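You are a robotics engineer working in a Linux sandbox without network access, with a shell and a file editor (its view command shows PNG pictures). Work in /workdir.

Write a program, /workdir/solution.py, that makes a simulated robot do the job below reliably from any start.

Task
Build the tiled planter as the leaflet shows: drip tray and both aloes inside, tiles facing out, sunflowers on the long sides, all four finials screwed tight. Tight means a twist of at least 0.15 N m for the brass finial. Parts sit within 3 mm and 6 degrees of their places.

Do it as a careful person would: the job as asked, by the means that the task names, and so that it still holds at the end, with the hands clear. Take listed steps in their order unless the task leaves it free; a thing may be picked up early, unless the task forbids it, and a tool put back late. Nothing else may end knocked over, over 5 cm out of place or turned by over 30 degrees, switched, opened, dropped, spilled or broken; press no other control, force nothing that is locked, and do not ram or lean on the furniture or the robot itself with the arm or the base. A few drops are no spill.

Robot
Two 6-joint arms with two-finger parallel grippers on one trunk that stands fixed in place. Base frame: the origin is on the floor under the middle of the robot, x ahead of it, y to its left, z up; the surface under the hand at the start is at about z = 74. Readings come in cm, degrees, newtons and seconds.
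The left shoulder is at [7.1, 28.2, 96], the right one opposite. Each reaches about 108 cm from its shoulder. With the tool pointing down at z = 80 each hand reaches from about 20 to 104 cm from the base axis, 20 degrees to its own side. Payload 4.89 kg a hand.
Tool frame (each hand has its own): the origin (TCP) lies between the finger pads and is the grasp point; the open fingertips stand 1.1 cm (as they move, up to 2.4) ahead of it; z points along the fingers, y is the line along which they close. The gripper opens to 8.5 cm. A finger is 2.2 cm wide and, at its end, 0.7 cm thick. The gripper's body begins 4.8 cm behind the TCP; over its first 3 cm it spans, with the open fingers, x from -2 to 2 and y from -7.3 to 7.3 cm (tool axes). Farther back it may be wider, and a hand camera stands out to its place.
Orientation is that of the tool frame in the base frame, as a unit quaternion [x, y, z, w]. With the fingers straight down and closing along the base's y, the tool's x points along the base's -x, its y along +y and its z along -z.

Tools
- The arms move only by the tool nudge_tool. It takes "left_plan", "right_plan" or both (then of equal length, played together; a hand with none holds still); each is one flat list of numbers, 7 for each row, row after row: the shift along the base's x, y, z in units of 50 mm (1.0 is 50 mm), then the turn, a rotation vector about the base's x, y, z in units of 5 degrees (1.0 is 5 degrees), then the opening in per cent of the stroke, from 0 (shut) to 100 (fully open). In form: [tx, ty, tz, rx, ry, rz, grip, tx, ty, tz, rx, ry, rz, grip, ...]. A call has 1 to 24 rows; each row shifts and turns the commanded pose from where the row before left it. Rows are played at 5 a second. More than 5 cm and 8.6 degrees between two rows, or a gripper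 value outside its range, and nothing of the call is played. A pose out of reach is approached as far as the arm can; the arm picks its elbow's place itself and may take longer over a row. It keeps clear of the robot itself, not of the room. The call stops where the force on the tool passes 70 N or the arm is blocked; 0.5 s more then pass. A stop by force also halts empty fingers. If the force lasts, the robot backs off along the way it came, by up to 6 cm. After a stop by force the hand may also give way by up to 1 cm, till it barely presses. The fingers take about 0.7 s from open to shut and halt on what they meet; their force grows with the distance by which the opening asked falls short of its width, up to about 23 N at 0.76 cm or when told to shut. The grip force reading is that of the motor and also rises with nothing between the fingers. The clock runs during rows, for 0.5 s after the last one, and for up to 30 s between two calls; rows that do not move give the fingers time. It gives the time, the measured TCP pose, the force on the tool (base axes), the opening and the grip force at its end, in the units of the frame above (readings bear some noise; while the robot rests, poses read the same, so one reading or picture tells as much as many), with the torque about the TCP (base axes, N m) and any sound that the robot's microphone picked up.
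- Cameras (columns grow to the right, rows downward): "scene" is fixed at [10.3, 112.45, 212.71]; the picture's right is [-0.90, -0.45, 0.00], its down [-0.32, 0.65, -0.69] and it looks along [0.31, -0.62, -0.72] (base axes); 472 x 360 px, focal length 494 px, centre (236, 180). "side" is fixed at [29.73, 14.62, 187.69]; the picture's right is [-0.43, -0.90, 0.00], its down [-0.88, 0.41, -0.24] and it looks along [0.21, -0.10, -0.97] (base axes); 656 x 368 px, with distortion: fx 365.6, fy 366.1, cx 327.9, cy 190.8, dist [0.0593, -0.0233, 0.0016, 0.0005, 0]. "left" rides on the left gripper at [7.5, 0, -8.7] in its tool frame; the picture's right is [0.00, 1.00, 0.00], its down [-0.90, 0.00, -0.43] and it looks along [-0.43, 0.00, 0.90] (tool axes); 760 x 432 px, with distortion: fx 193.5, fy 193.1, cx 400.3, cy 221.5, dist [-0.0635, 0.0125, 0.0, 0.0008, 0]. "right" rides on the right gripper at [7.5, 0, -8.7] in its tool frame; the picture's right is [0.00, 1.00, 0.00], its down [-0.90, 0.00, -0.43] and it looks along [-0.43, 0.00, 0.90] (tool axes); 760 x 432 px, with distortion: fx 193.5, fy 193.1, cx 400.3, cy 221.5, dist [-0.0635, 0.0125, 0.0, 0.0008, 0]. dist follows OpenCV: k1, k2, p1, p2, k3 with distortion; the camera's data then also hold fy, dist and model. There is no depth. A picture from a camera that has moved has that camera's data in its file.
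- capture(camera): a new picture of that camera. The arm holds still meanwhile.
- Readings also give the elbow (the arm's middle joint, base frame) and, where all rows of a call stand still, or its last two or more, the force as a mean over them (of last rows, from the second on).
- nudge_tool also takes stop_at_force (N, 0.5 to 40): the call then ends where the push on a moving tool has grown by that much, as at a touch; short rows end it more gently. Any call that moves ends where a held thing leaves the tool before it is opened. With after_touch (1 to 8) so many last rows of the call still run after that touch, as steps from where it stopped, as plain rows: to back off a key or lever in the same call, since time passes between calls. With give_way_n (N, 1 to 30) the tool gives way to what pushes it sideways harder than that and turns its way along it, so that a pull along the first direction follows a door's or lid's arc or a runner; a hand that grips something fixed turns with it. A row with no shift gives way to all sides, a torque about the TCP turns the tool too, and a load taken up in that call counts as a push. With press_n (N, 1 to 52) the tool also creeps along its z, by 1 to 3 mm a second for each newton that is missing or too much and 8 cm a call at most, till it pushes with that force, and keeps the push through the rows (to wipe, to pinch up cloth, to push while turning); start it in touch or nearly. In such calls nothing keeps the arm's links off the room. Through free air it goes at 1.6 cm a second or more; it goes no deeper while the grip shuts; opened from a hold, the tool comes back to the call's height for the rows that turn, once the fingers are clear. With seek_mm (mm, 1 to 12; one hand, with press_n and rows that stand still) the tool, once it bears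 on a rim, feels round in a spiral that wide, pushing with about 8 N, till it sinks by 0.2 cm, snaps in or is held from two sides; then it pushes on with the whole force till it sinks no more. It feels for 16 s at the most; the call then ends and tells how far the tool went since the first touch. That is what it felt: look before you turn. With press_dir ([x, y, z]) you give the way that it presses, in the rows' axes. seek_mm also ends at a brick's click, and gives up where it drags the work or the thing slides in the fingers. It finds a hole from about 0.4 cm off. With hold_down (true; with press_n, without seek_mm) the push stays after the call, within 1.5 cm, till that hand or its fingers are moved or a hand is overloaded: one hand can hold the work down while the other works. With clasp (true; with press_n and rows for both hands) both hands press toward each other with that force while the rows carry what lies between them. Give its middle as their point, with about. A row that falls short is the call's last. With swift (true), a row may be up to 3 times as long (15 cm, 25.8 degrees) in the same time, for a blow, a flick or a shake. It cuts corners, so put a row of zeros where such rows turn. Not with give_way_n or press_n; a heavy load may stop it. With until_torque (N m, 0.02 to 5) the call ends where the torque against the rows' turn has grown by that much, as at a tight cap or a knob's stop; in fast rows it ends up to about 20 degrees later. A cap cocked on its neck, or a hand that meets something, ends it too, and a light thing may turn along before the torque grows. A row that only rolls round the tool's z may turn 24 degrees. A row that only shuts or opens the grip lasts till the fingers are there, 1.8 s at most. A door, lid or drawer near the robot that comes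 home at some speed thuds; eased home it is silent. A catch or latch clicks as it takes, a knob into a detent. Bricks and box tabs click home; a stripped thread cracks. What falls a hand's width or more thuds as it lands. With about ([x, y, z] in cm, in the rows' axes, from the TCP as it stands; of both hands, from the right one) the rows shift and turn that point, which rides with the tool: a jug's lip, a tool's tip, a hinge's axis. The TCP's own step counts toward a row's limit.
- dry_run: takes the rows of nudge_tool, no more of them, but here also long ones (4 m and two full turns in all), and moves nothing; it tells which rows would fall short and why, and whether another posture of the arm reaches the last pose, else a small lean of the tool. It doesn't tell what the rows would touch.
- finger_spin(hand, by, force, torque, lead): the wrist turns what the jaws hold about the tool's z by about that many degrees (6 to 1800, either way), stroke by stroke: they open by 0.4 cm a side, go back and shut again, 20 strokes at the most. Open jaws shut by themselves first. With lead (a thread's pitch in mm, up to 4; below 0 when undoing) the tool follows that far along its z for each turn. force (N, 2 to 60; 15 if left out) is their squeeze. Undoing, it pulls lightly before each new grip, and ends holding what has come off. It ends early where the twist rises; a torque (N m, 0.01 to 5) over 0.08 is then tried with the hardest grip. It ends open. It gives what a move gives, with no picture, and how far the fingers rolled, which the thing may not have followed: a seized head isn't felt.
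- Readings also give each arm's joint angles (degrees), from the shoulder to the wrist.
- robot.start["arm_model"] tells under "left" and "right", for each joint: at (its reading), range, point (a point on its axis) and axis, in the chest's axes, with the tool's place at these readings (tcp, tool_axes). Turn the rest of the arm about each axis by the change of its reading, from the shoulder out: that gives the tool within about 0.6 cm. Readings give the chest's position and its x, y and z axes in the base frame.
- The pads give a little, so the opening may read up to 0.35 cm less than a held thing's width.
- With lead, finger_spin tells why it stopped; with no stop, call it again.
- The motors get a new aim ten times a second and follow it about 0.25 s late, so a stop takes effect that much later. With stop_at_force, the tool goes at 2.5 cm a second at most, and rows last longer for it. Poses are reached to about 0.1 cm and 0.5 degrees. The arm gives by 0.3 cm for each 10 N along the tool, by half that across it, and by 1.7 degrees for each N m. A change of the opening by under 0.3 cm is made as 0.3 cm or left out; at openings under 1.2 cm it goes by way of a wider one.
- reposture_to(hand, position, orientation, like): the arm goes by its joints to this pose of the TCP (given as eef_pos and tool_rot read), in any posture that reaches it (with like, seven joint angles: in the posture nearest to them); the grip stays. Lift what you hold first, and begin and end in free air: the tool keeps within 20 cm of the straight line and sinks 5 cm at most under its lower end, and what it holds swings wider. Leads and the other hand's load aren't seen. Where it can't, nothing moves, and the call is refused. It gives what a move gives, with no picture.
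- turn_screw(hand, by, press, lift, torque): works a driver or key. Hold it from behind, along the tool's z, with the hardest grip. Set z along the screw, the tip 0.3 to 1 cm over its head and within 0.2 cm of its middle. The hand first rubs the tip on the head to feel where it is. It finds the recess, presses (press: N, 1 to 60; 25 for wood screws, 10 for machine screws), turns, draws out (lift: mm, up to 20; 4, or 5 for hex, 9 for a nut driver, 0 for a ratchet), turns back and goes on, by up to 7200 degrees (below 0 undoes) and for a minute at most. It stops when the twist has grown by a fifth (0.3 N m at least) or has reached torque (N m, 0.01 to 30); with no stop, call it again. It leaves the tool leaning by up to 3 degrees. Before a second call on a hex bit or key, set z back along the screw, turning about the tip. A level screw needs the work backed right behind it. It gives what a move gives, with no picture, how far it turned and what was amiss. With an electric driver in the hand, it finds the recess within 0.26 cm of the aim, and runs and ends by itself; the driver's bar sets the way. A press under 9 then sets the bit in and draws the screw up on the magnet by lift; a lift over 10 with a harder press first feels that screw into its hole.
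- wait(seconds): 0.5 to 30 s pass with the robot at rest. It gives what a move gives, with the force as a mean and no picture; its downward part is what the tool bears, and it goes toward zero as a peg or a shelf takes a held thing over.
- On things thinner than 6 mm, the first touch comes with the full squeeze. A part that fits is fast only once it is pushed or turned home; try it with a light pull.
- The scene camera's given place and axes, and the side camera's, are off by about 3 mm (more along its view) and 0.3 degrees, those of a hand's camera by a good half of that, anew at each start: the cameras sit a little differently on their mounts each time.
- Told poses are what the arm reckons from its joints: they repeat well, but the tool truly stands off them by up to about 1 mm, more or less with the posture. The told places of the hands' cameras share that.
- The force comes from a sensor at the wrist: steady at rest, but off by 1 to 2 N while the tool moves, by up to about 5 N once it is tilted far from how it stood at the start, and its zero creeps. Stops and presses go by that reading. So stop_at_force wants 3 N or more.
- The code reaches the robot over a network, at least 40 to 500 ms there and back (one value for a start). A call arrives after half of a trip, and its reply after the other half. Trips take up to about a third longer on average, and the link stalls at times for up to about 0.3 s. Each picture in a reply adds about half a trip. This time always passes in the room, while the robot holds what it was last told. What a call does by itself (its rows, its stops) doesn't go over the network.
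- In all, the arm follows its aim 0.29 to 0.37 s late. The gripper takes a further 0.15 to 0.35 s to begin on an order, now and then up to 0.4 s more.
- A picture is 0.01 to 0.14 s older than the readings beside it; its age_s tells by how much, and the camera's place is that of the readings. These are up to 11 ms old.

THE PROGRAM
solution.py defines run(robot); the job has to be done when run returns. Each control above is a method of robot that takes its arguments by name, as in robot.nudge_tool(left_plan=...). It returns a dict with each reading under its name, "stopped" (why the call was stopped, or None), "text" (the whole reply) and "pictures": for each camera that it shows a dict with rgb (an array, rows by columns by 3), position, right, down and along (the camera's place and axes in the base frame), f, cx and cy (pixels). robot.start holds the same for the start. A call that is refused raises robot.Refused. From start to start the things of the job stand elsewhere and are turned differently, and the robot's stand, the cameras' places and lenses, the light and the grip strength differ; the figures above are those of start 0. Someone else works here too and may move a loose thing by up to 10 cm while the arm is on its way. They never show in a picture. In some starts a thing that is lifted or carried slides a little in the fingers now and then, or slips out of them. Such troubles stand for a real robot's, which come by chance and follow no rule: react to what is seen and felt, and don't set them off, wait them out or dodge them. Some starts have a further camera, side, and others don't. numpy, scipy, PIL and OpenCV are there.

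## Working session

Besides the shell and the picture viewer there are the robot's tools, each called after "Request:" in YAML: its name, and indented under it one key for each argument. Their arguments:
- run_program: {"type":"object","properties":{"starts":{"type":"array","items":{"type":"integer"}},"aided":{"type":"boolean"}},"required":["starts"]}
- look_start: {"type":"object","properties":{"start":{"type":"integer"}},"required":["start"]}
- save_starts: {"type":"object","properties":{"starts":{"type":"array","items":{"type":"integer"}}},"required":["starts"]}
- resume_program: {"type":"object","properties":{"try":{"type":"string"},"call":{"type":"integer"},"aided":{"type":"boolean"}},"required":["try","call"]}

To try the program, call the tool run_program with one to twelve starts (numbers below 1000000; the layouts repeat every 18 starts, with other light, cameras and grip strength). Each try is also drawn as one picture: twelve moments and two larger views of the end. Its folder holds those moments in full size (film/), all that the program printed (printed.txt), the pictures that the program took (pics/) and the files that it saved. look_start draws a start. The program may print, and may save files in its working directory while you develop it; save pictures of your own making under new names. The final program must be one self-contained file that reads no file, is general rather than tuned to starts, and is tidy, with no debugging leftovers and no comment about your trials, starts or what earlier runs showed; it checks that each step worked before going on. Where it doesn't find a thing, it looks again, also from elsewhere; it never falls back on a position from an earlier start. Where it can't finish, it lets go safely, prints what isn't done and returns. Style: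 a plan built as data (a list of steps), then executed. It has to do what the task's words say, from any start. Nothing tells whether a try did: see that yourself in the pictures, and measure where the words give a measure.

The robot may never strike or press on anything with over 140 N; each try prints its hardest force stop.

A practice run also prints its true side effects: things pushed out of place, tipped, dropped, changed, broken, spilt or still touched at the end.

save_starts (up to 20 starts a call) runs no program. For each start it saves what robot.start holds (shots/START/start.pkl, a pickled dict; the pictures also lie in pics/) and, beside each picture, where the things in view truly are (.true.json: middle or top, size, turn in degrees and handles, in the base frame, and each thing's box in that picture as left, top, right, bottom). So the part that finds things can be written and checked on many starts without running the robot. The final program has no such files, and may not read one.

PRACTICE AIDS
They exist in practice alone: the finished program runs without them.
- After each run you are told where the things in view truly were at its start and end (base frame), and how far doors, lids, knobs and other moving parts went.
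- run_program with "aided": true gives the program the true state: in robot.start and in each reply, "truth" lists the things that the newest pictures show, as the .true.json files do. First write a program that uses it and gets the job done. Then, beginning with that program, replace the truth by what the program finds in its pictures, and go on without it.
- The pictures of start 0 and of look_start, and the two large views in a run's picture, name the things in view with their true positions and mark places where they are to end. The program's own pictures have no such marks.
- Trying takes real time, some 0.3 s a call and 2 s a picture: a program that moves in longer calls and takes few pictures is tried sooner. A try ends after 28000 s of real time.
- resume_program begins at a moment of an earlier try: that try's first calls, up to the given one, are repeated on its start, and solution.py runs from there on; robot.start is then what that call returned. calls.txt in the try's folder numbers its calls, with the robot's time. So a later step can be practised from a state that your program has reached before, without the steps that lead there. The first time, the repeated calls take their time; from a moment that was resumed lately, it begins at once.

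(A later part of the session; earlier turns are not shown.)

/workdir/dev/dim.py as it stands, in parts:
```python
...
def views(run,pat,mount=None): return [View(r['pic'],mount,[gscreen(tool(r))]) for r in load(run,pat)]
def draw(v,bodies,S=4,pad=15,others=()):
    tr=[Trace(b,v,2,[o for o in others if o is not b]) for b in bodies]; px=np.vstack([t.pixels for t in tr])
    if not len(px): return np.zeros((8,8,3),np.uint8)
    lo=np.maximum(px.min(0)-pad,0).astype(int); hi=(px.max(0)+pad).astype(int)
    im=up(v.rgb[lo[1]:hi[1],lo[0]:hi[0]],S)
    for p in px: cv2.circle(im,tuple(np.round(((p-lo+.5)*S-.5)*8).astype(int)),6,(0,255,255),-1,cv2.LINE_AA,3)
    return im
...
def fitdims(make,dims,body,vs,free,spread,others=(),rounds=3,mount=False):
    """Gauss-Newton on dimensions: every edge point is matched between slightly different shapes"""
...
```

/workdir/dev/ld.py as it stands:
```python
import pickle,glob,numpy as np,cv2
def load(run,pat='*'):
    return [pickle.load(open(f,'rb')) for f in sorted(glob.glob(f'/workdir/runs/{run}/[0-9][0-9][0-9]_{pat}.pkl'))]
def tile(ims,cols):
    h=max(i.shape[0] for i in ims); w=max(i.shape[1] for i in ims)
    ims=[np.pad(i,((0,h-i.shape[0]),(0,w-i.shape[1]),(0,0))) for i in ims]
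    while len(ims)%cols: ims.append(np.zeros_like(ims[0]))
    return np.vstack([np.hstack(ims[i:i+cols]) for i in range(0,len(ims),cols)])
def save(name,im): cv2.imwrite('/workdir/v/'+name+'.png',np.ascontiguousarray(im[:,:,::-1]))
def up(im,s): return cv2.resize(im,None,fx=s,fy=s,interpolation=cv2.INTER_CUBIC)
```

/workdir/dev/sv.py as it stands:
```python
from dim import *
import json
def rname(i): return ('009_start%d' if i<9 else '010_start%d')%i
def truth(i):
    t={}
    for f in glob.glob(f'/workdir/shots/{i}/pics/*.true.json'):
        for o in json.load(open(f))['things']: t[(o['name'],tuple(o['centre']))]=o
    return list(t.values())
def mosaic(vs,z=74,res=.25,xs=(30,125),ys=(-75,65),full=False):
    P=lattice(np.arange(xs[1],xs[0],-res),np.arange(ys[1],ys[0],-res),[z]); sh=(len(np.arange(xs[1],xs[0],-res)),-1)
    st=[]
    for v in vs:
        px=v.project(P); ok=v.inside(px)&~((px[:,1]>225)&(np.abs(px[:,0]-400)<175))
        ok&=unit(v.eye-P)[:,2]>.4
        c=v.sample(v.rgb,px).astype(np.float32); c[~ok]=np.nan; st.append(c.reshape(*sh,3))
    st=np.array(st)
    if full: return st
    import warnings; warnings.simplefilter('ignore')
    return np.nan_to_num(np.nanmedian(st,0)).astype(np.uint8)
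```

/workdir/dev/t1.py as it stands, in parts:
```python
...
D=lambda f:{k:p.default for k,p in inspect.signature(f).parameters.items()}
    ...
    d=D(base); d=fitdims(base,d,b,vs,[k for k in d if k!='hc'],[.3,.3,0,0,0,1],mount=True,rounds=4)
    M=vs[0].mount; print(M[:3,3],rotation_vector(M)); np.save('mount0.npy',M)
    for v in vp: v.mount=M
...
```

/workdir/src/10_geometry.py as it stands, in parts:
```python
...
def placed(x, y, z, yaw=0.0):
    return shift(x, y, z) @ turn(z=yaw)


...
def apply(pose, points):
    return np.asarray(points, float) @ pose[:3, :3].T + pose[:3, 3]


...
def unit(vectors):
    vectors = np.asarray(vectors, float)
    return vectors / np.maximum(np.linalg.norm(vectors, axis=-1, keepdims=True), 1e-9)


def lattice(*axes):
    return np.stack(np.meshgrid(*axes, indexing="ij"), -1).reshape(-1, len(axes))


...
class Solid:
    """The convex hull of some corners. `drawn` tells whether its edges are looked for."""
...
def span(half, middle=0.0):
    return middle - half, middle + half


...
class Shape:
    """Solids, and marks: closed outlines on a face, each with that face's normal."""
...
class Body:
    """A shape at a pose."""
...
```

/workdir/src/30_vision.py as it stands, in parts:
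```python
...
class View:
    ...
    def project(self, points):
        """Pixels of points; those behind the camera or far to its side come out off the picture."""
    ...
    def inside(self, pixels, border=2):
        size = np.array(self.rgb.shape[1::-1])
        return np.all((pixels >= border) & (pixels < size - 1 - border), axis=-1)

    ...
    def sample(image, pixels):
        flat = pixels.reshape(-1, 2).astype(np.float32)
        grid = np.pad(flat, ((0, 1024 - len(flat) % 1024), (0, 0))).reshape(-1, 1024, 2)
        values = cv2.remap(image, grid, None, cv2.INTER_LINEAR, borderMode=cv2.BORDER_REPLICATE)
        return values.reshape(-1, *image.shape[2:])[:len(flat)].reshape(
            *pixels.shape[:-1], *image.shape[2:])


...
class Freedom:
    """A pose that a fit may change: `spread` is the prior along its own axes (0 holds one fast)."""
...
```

View /workdir/v/a.png

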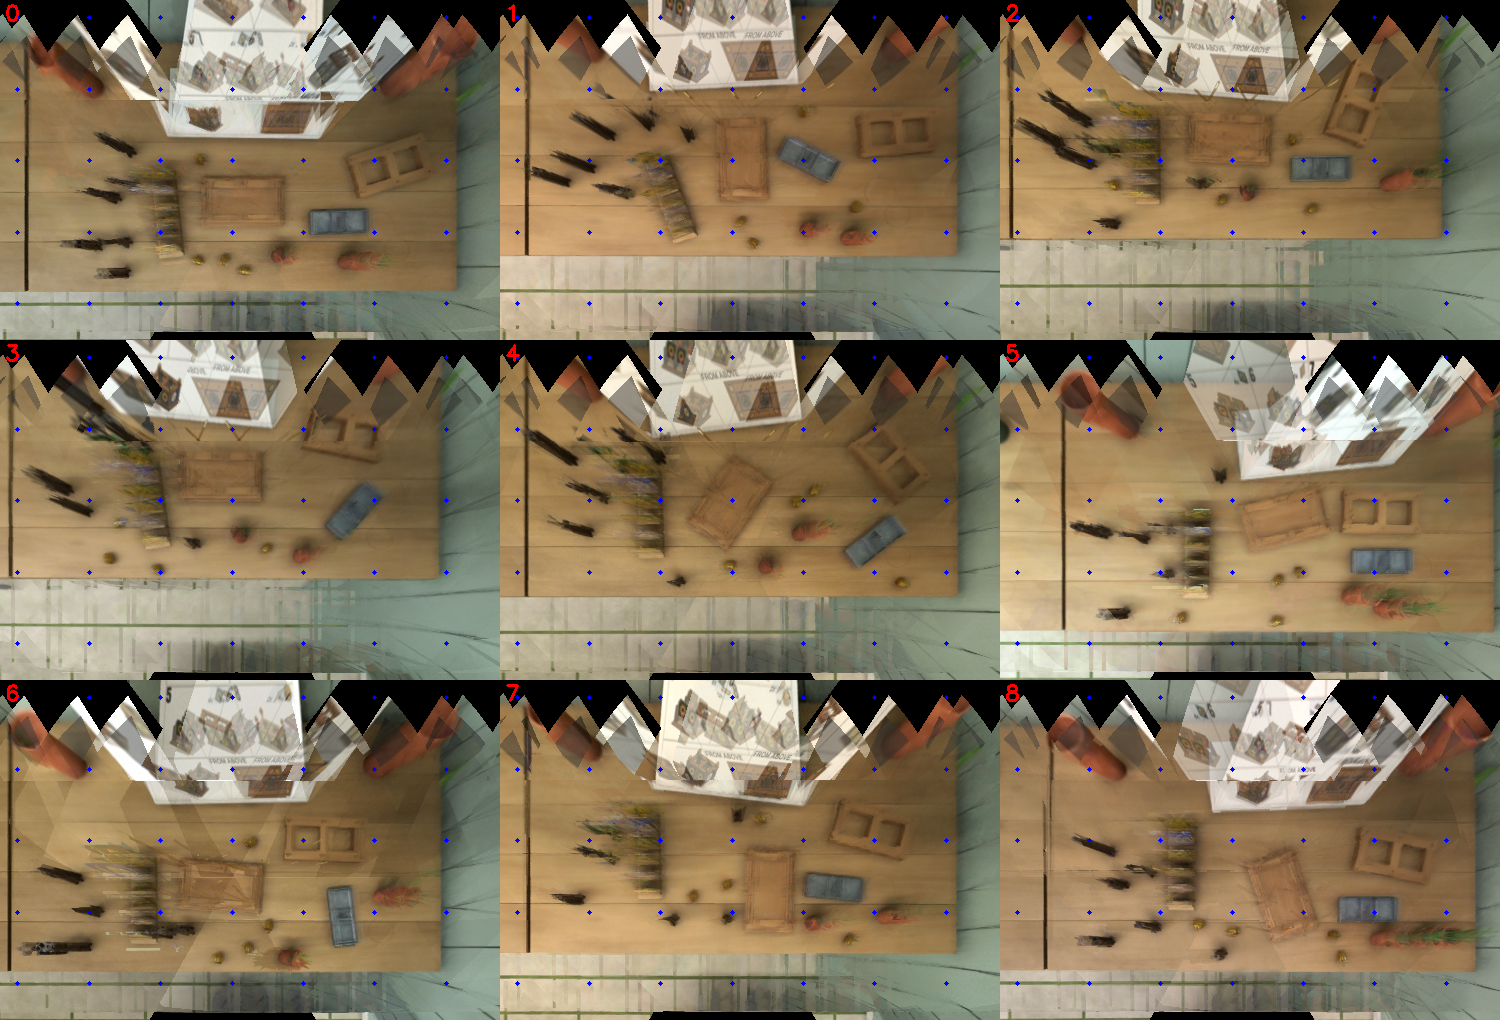

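View /workdir/v/b.png

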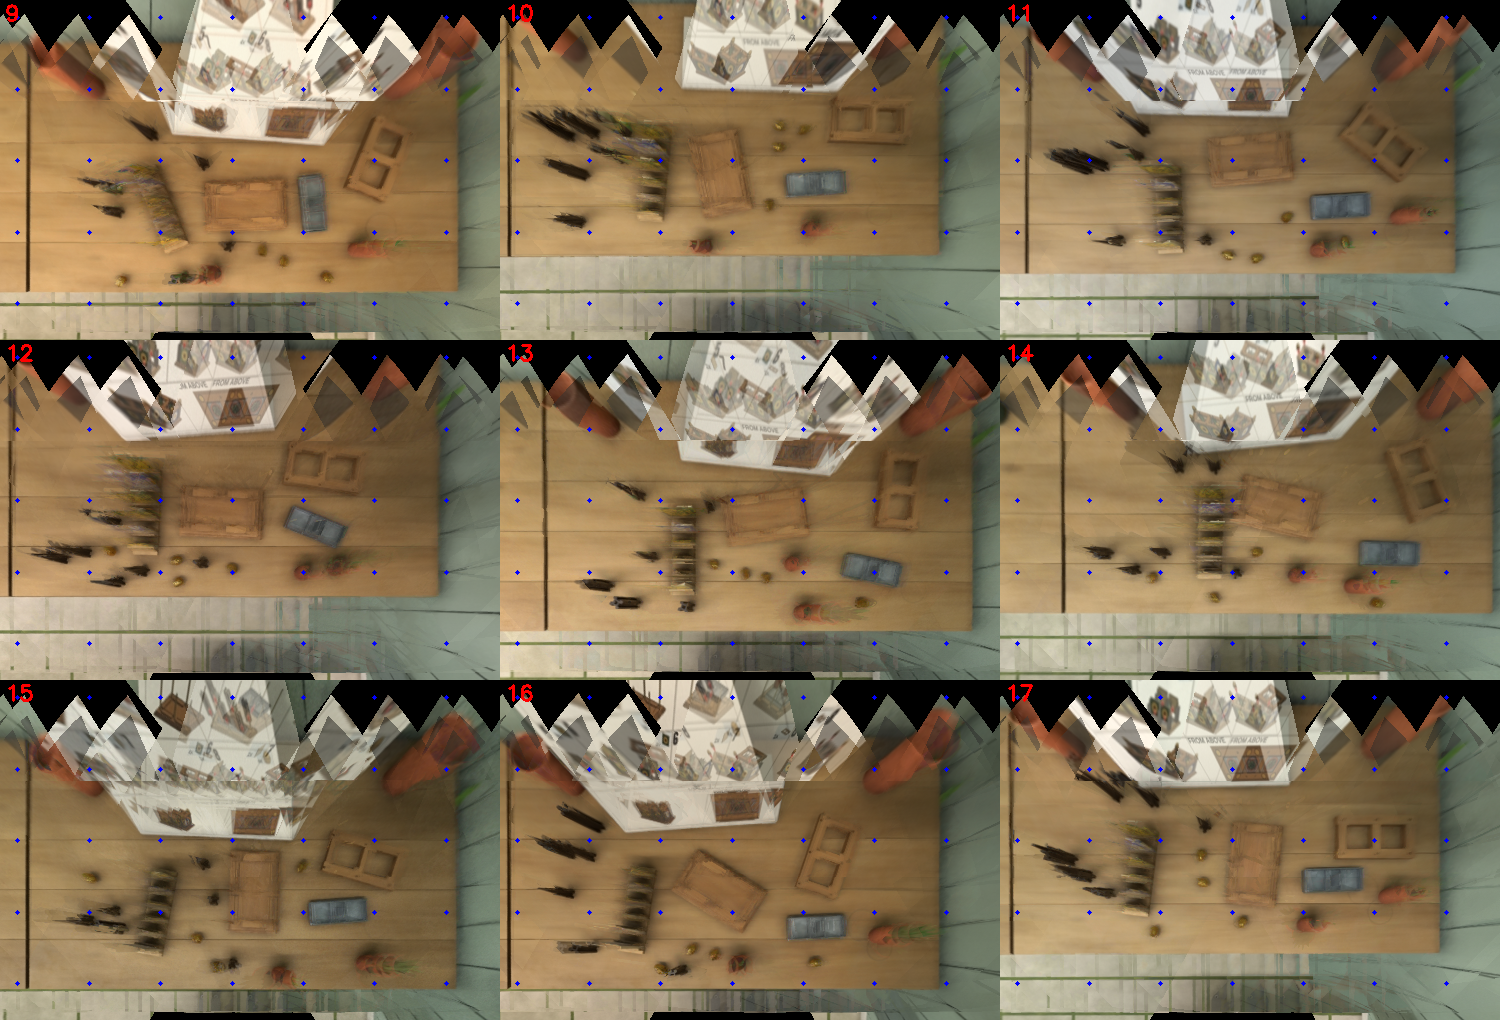

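```bash
cd /workdir
cd dev; cat > c1.py <<'E'
from sv import *
import collections
S=collections.defaultdict(list)
for i in range(18):
    T=truth(i)
    for v in views(rname(i),'sv'):
        P=lattice(np.arange(58,85,1.),np.arange(-50,50,1.),[74]); px=v.project(P); ok=v.inside(px)&~((px[:,1]>225)&(np.abs(px[:,0]-400)<175))&(unit(v.eye-P)[:,2]>.5)
        t=v.sample(v.tones,px)[ok]; ref=np.median(t,0); S['ref'].append(ref[None]); S['table'].append(t[::10]-ref)
        for o in T:
            c=o['centre']; n=o['name']
            L={'grooved post':{'post':[[0,0,z] for z in(1,3,5,7)]},'potted aloe':{'pot':[[0,0,z] for z in(1,2,3)],'leaf':[[0,0,9]]},'zinc drip tray':{'tray':[[x,0,1] for x in(-5,-3,3,5)]},'planter base':{'base':[[x,y,1.8] for x in(-5,0,5) for y in(-2,2)]}}.get(n,{'tiletop':[[x,0,8.4] for x in(-2,0,2)],n:[[x,-.34,z] for x in(-1.8,1.8) for z in (5.5,6.5)]})
            for k,p in L.items():
                P=apply(placed(c[0]+.05,c[1]+.05*np.sign(c[1]),74,o['yaw']),p); px=v.project(P); ok=v.inside(px)&~((px[:,1]>225)&(np.abs(px[:,0]-400)<175))&(unit(v.eye-P)[:,2]>.5)
                if ok.any(): S[k].append(v.sample(v.tones,px)[ok]-ref)
for k,x in S.items():
    x=np.vstack(x); print(k.ljust(15),*[np.percentile(x[:,c],[3,15,50,85,97]).round(2) for c in range(3)])
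E
python3 c1.py; python3 -c "
from sv import *
ims=[]
for i in (2,5,13,15):
    r=load(rname(i),'sv'); ims+=[r[4]['pic']['rgb'],r[7]['pic']['rgb']]
save('a',tile(ims,2))"
```

```text
ref             [4.72 4.8  4.88 4.97 5.06] [0.22 0.25 0.31 0.35 0.38] [0.28 0.3  0.34 0.38 0.41]
table           [-0.66 -0.25 -0.    0.19  0.32] [-0.37 -0.04  0.    0.06  0.15] [-0.34 -0.05  0.    0.04  0.12]
base            [-0.31 -0.12 -0.01  0.07  0.13] [0.05 0.09 0.12 0.14 0.22] [-0.01  0.03  0.06  0.09  0.27]
post            [-1.23 -1.1  -0.88 -0.51 -0.16] [-0.22 -0.14 -0.02  0.02  0.04] [-0.27 -0.21 -0.08 -0.03  0.  ]
tiletop         [0.09 0.32 0.49 0.59 0.65] [-0.26 -0.22 -0.19 -0.15 -0.09] [-0.23 -0.19 -0.16 -0.13 -0.06]
sunflower tile  [-0.55 -0.36 -0.07  0.38  0.59] [-0.29 -0.19 -0.07  0.03  0.07] [-0.18 -0.12  0.15  0.39  0.55]
daisy tile      [-0.31 -0.09  0.14  0.36  0.59] [-0.33 -0.23 -0.17 -0.11 -0.05] [-0.52 -0.35 -0.22 -0.15 -0.04]
tray            [-0.29 -0.18 -0.03  0.24  0.44] [-0.42 -0.41 -0.39 -0.36 -0.34] [-0.37 -0.36 -0.35 -0.34 -0.33]
pot             [-0.91 -0.62 -0.27 -0.09  0.03] [-0.56 -0.2   0.38  0.49  0.52] [-0.23 -0.2   0.07  0.14  0.16]
leaf            [-1.15 -0.89 -0.52 -0.27 -0.18] [-0.7  -0.68 -0.65 -0.59 -0.5 ] [-0.04 -0.01  0.02  0.07  0.12]
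```

View /workdir/v/a.png

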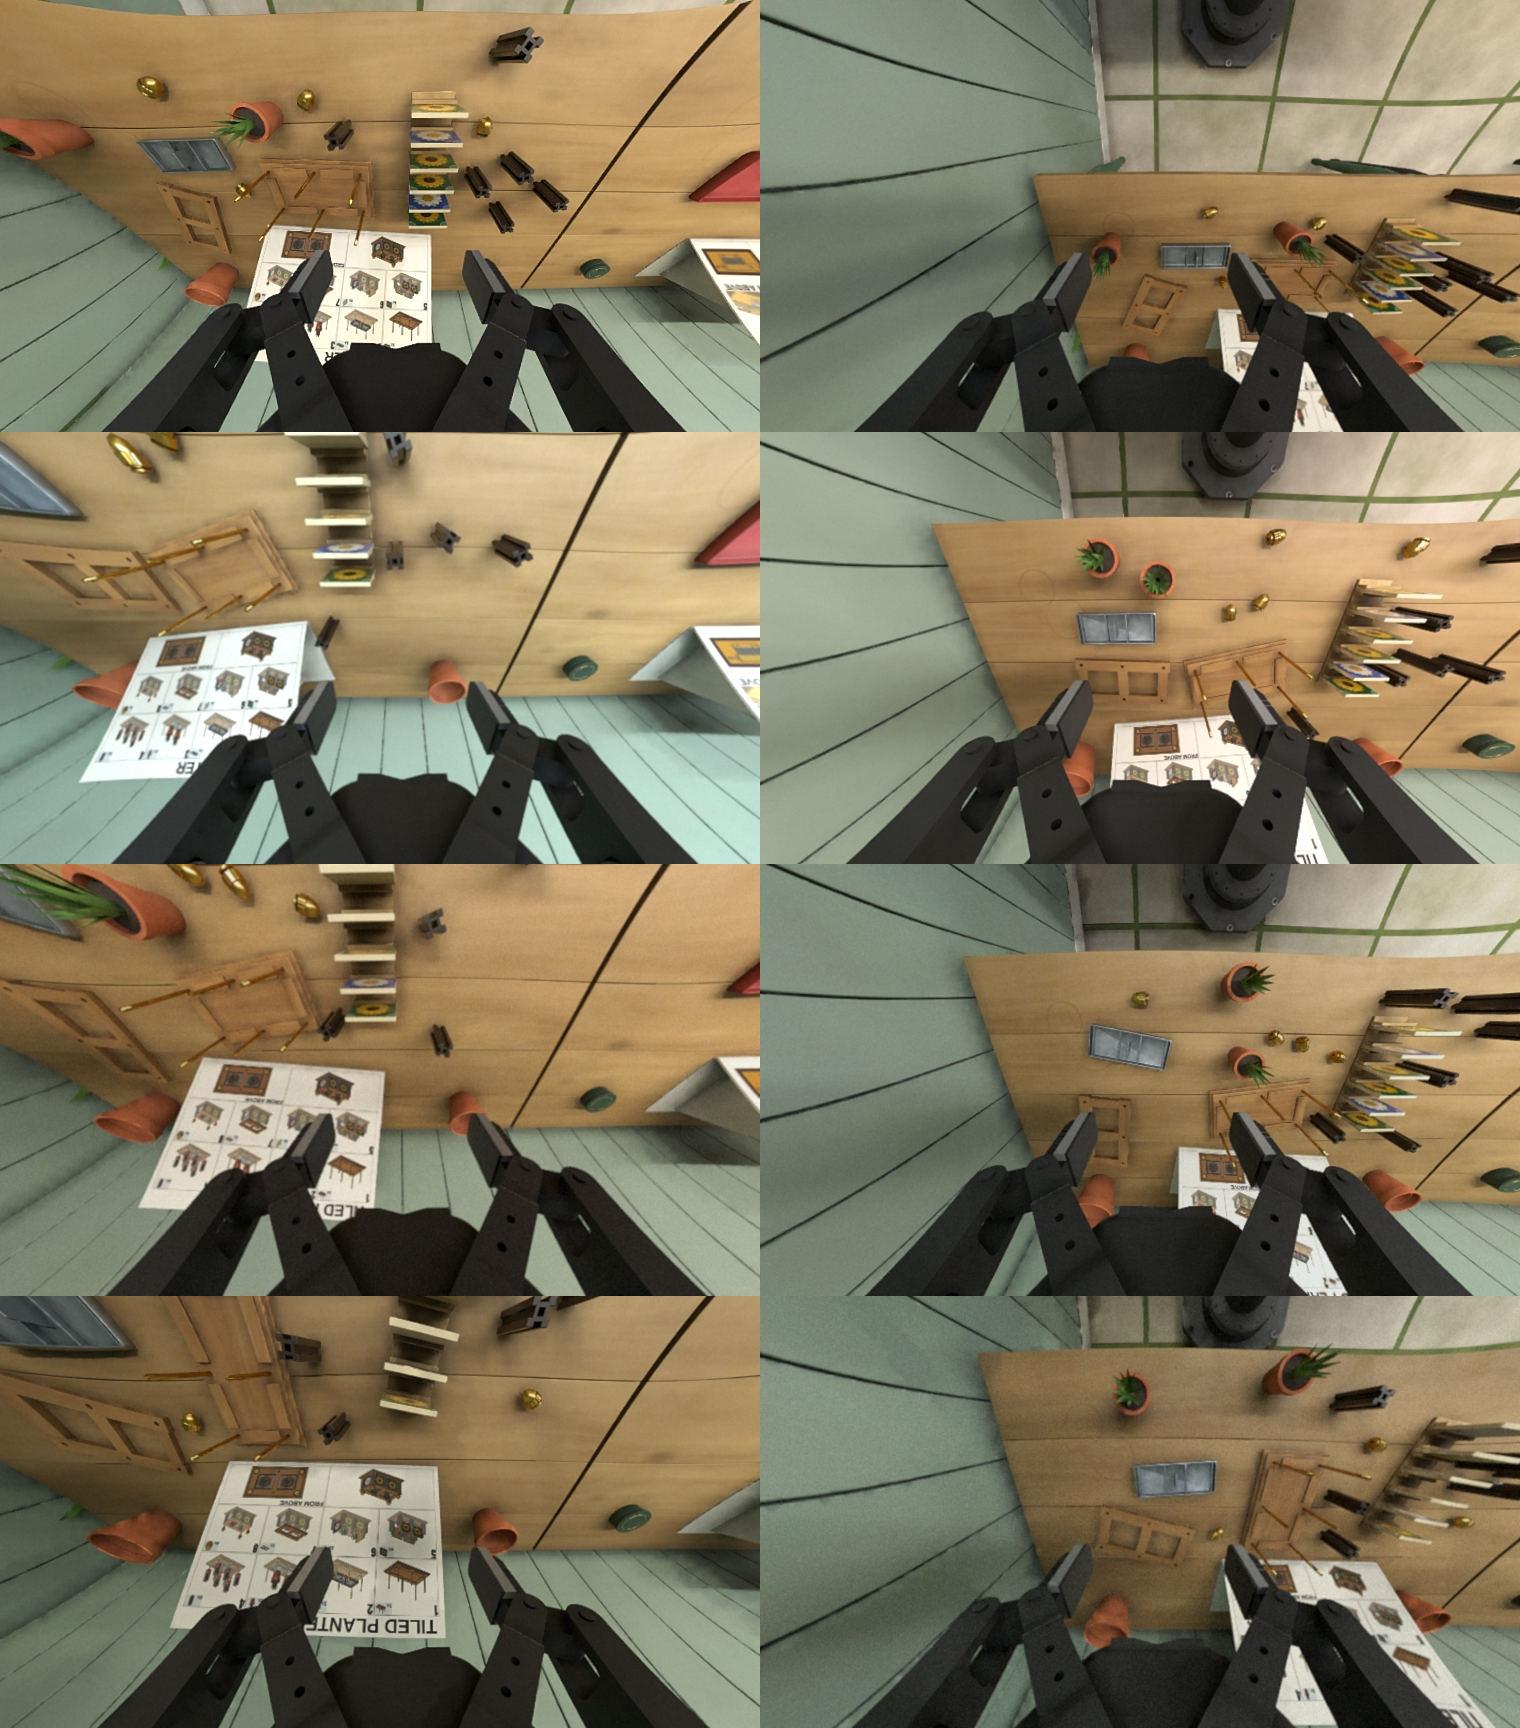

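```bash
cd /workdir/dev && cat > t3.py <<'E'
from sv import *
from t1 import D
def leaf(w=21.0,h=27.0,d=12.0,t=.2):
    return Shape([Solid([(x,y,z) for y in(-w,w) for x,z in((0,0),(d,h),(2*d,0))])])
for i,p in((0,(87,-4.5,-1.5)),(15,(81,3,-2)),(13,(89,-5,-6))):
    vs=views(rname(i),'sv'); b=Body(leaf(),placed(p[0],p[1],74,p[2]))
    vs=[vs[k] for k in(3,4,5,10,11,12)]
    Fit([(b,v) for v in vs],[Freedom([b],'pose',[2,2,0,0,0,4])],reach=(14,9,5))
    d=fitdims(leaf,D(leaf),b,vs,['w','h','d'],[.5,.5,0,0,0,1],rounds=12)
    save('a' if i==15 else 'b',tile([draw(vs[k],[b],1)[:330,:500] for k in(0,1,2,5)],2))
def rack(l=12.5,w=3.2,h=.8,rh=2.0,rt=1.55):
    return Shape([box(span(l),span(w),(0,h))]+[box(span(rt,x),span(w),(h,rh)) for x in(-8,-4,0,4,8)]+[box(sorted((k*10.45,k*l)),span(w),(h,rh)) for k in(-1,1)])
vs=views('005_start0','tile*',np.load('mount0.npy'))
T=placed(55.12+3.978*2.5,16.885+.428*2.5,74,6.15)
save('c',tile([draw(v,[Body(rack(),T)],2)[:400,:500] for v in (vs[8],vs[10],vs[12])],3))
E
python3 t3.py; python3 -c "
from ld import *
a=cv2.imread('/workdir/v/a.png')[:,:,::-1]; c=cv2.imread('/workdir/v/c.png')[:,:,::-1]; save('a',tile([a,c],1)[:a.shape[0]+c.shape[0]])"
```

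```text
score 0.807 {'w': 21.193, 'h': 26.471, 'd': 14.942, 't': 0.2} pose [86.454 -3.06  74.   ] -0.88
score 0.652 {'w': 21.101, 'h': 26.466, 'd': 14.587, 't': 0.2} pose [81.018  4.302 74.   ] -2.3
score 0.656 {'w': 20.932, 'h': 26.901, 'd': 14.05, 't': 0.2} pose [89.109 -6.45  74.   ] -6.14
```

View /workdir/v/a.png

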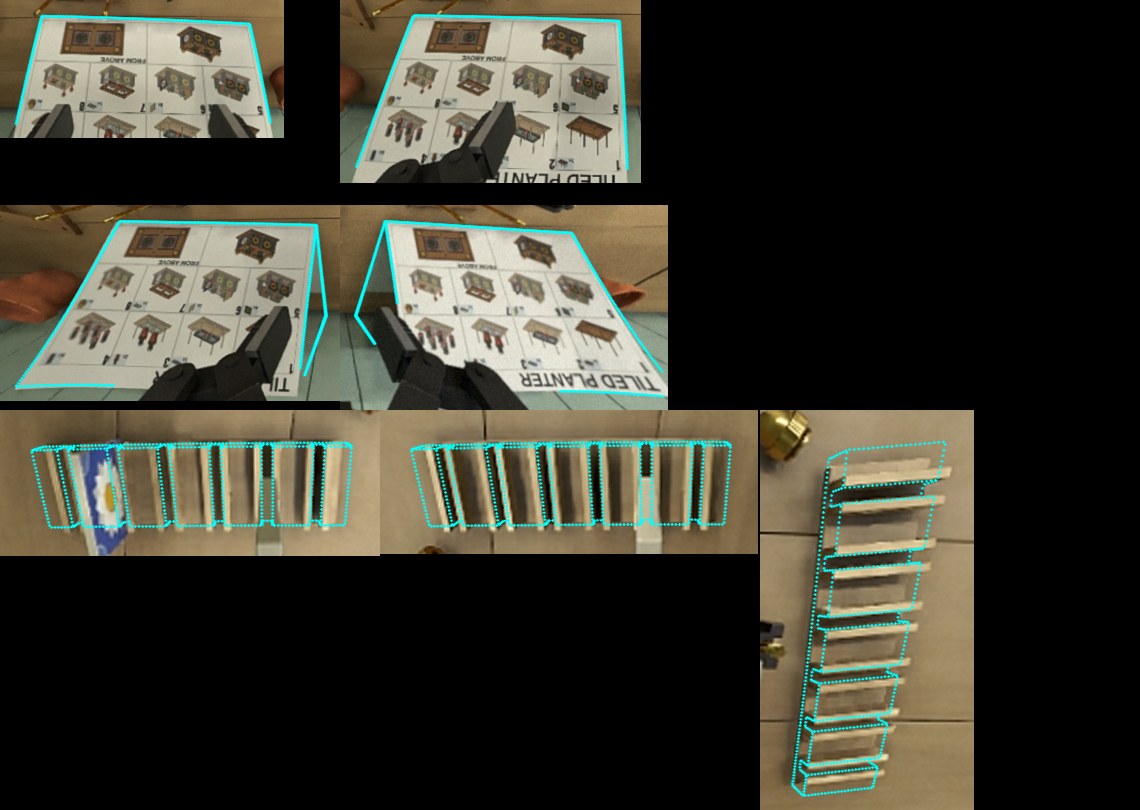

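```bash
cd /workdir/dev && cat > t4.py <<'E'
from sv import *
from t1 import D
def rack(l=12.0,w=3.15,h=.8,rh=3.2,g=.46,o=.95):
    return Shape([box(span(l),span(w),(0,h))]+[box(sorted((x+k*g,x+k*o)),span(w),(h,rh)) for x in(-10,-6,-2,2,6,10) for k in(-1,1)])
vs=views('005_start0','tile*',np.load('mount0.npy')); vs=[vs[k] for k in(9,10,11,12)]
b=Body(rack(),placed(55.12+3.978*2.5,16.885+.428*2.5,74,6.15))
d=fitdims(rack,D(rack),b,vs,list(D(rack)),[.05,.05,0,0,0,.1],rounds=8)
save('a',tile([draw(v,[b],2)[:400,:500] for v in (vs[1],vs[3])],3))
E
python3 t4.py
```

```text
score 0.776 {'l': 11.963, 'w': 3.46, 'h': 0.71, 'rh': 2.59, 'g': 0.427, 'o': 1.015} pose [65.069 17.989 74.   ] 6.13
```

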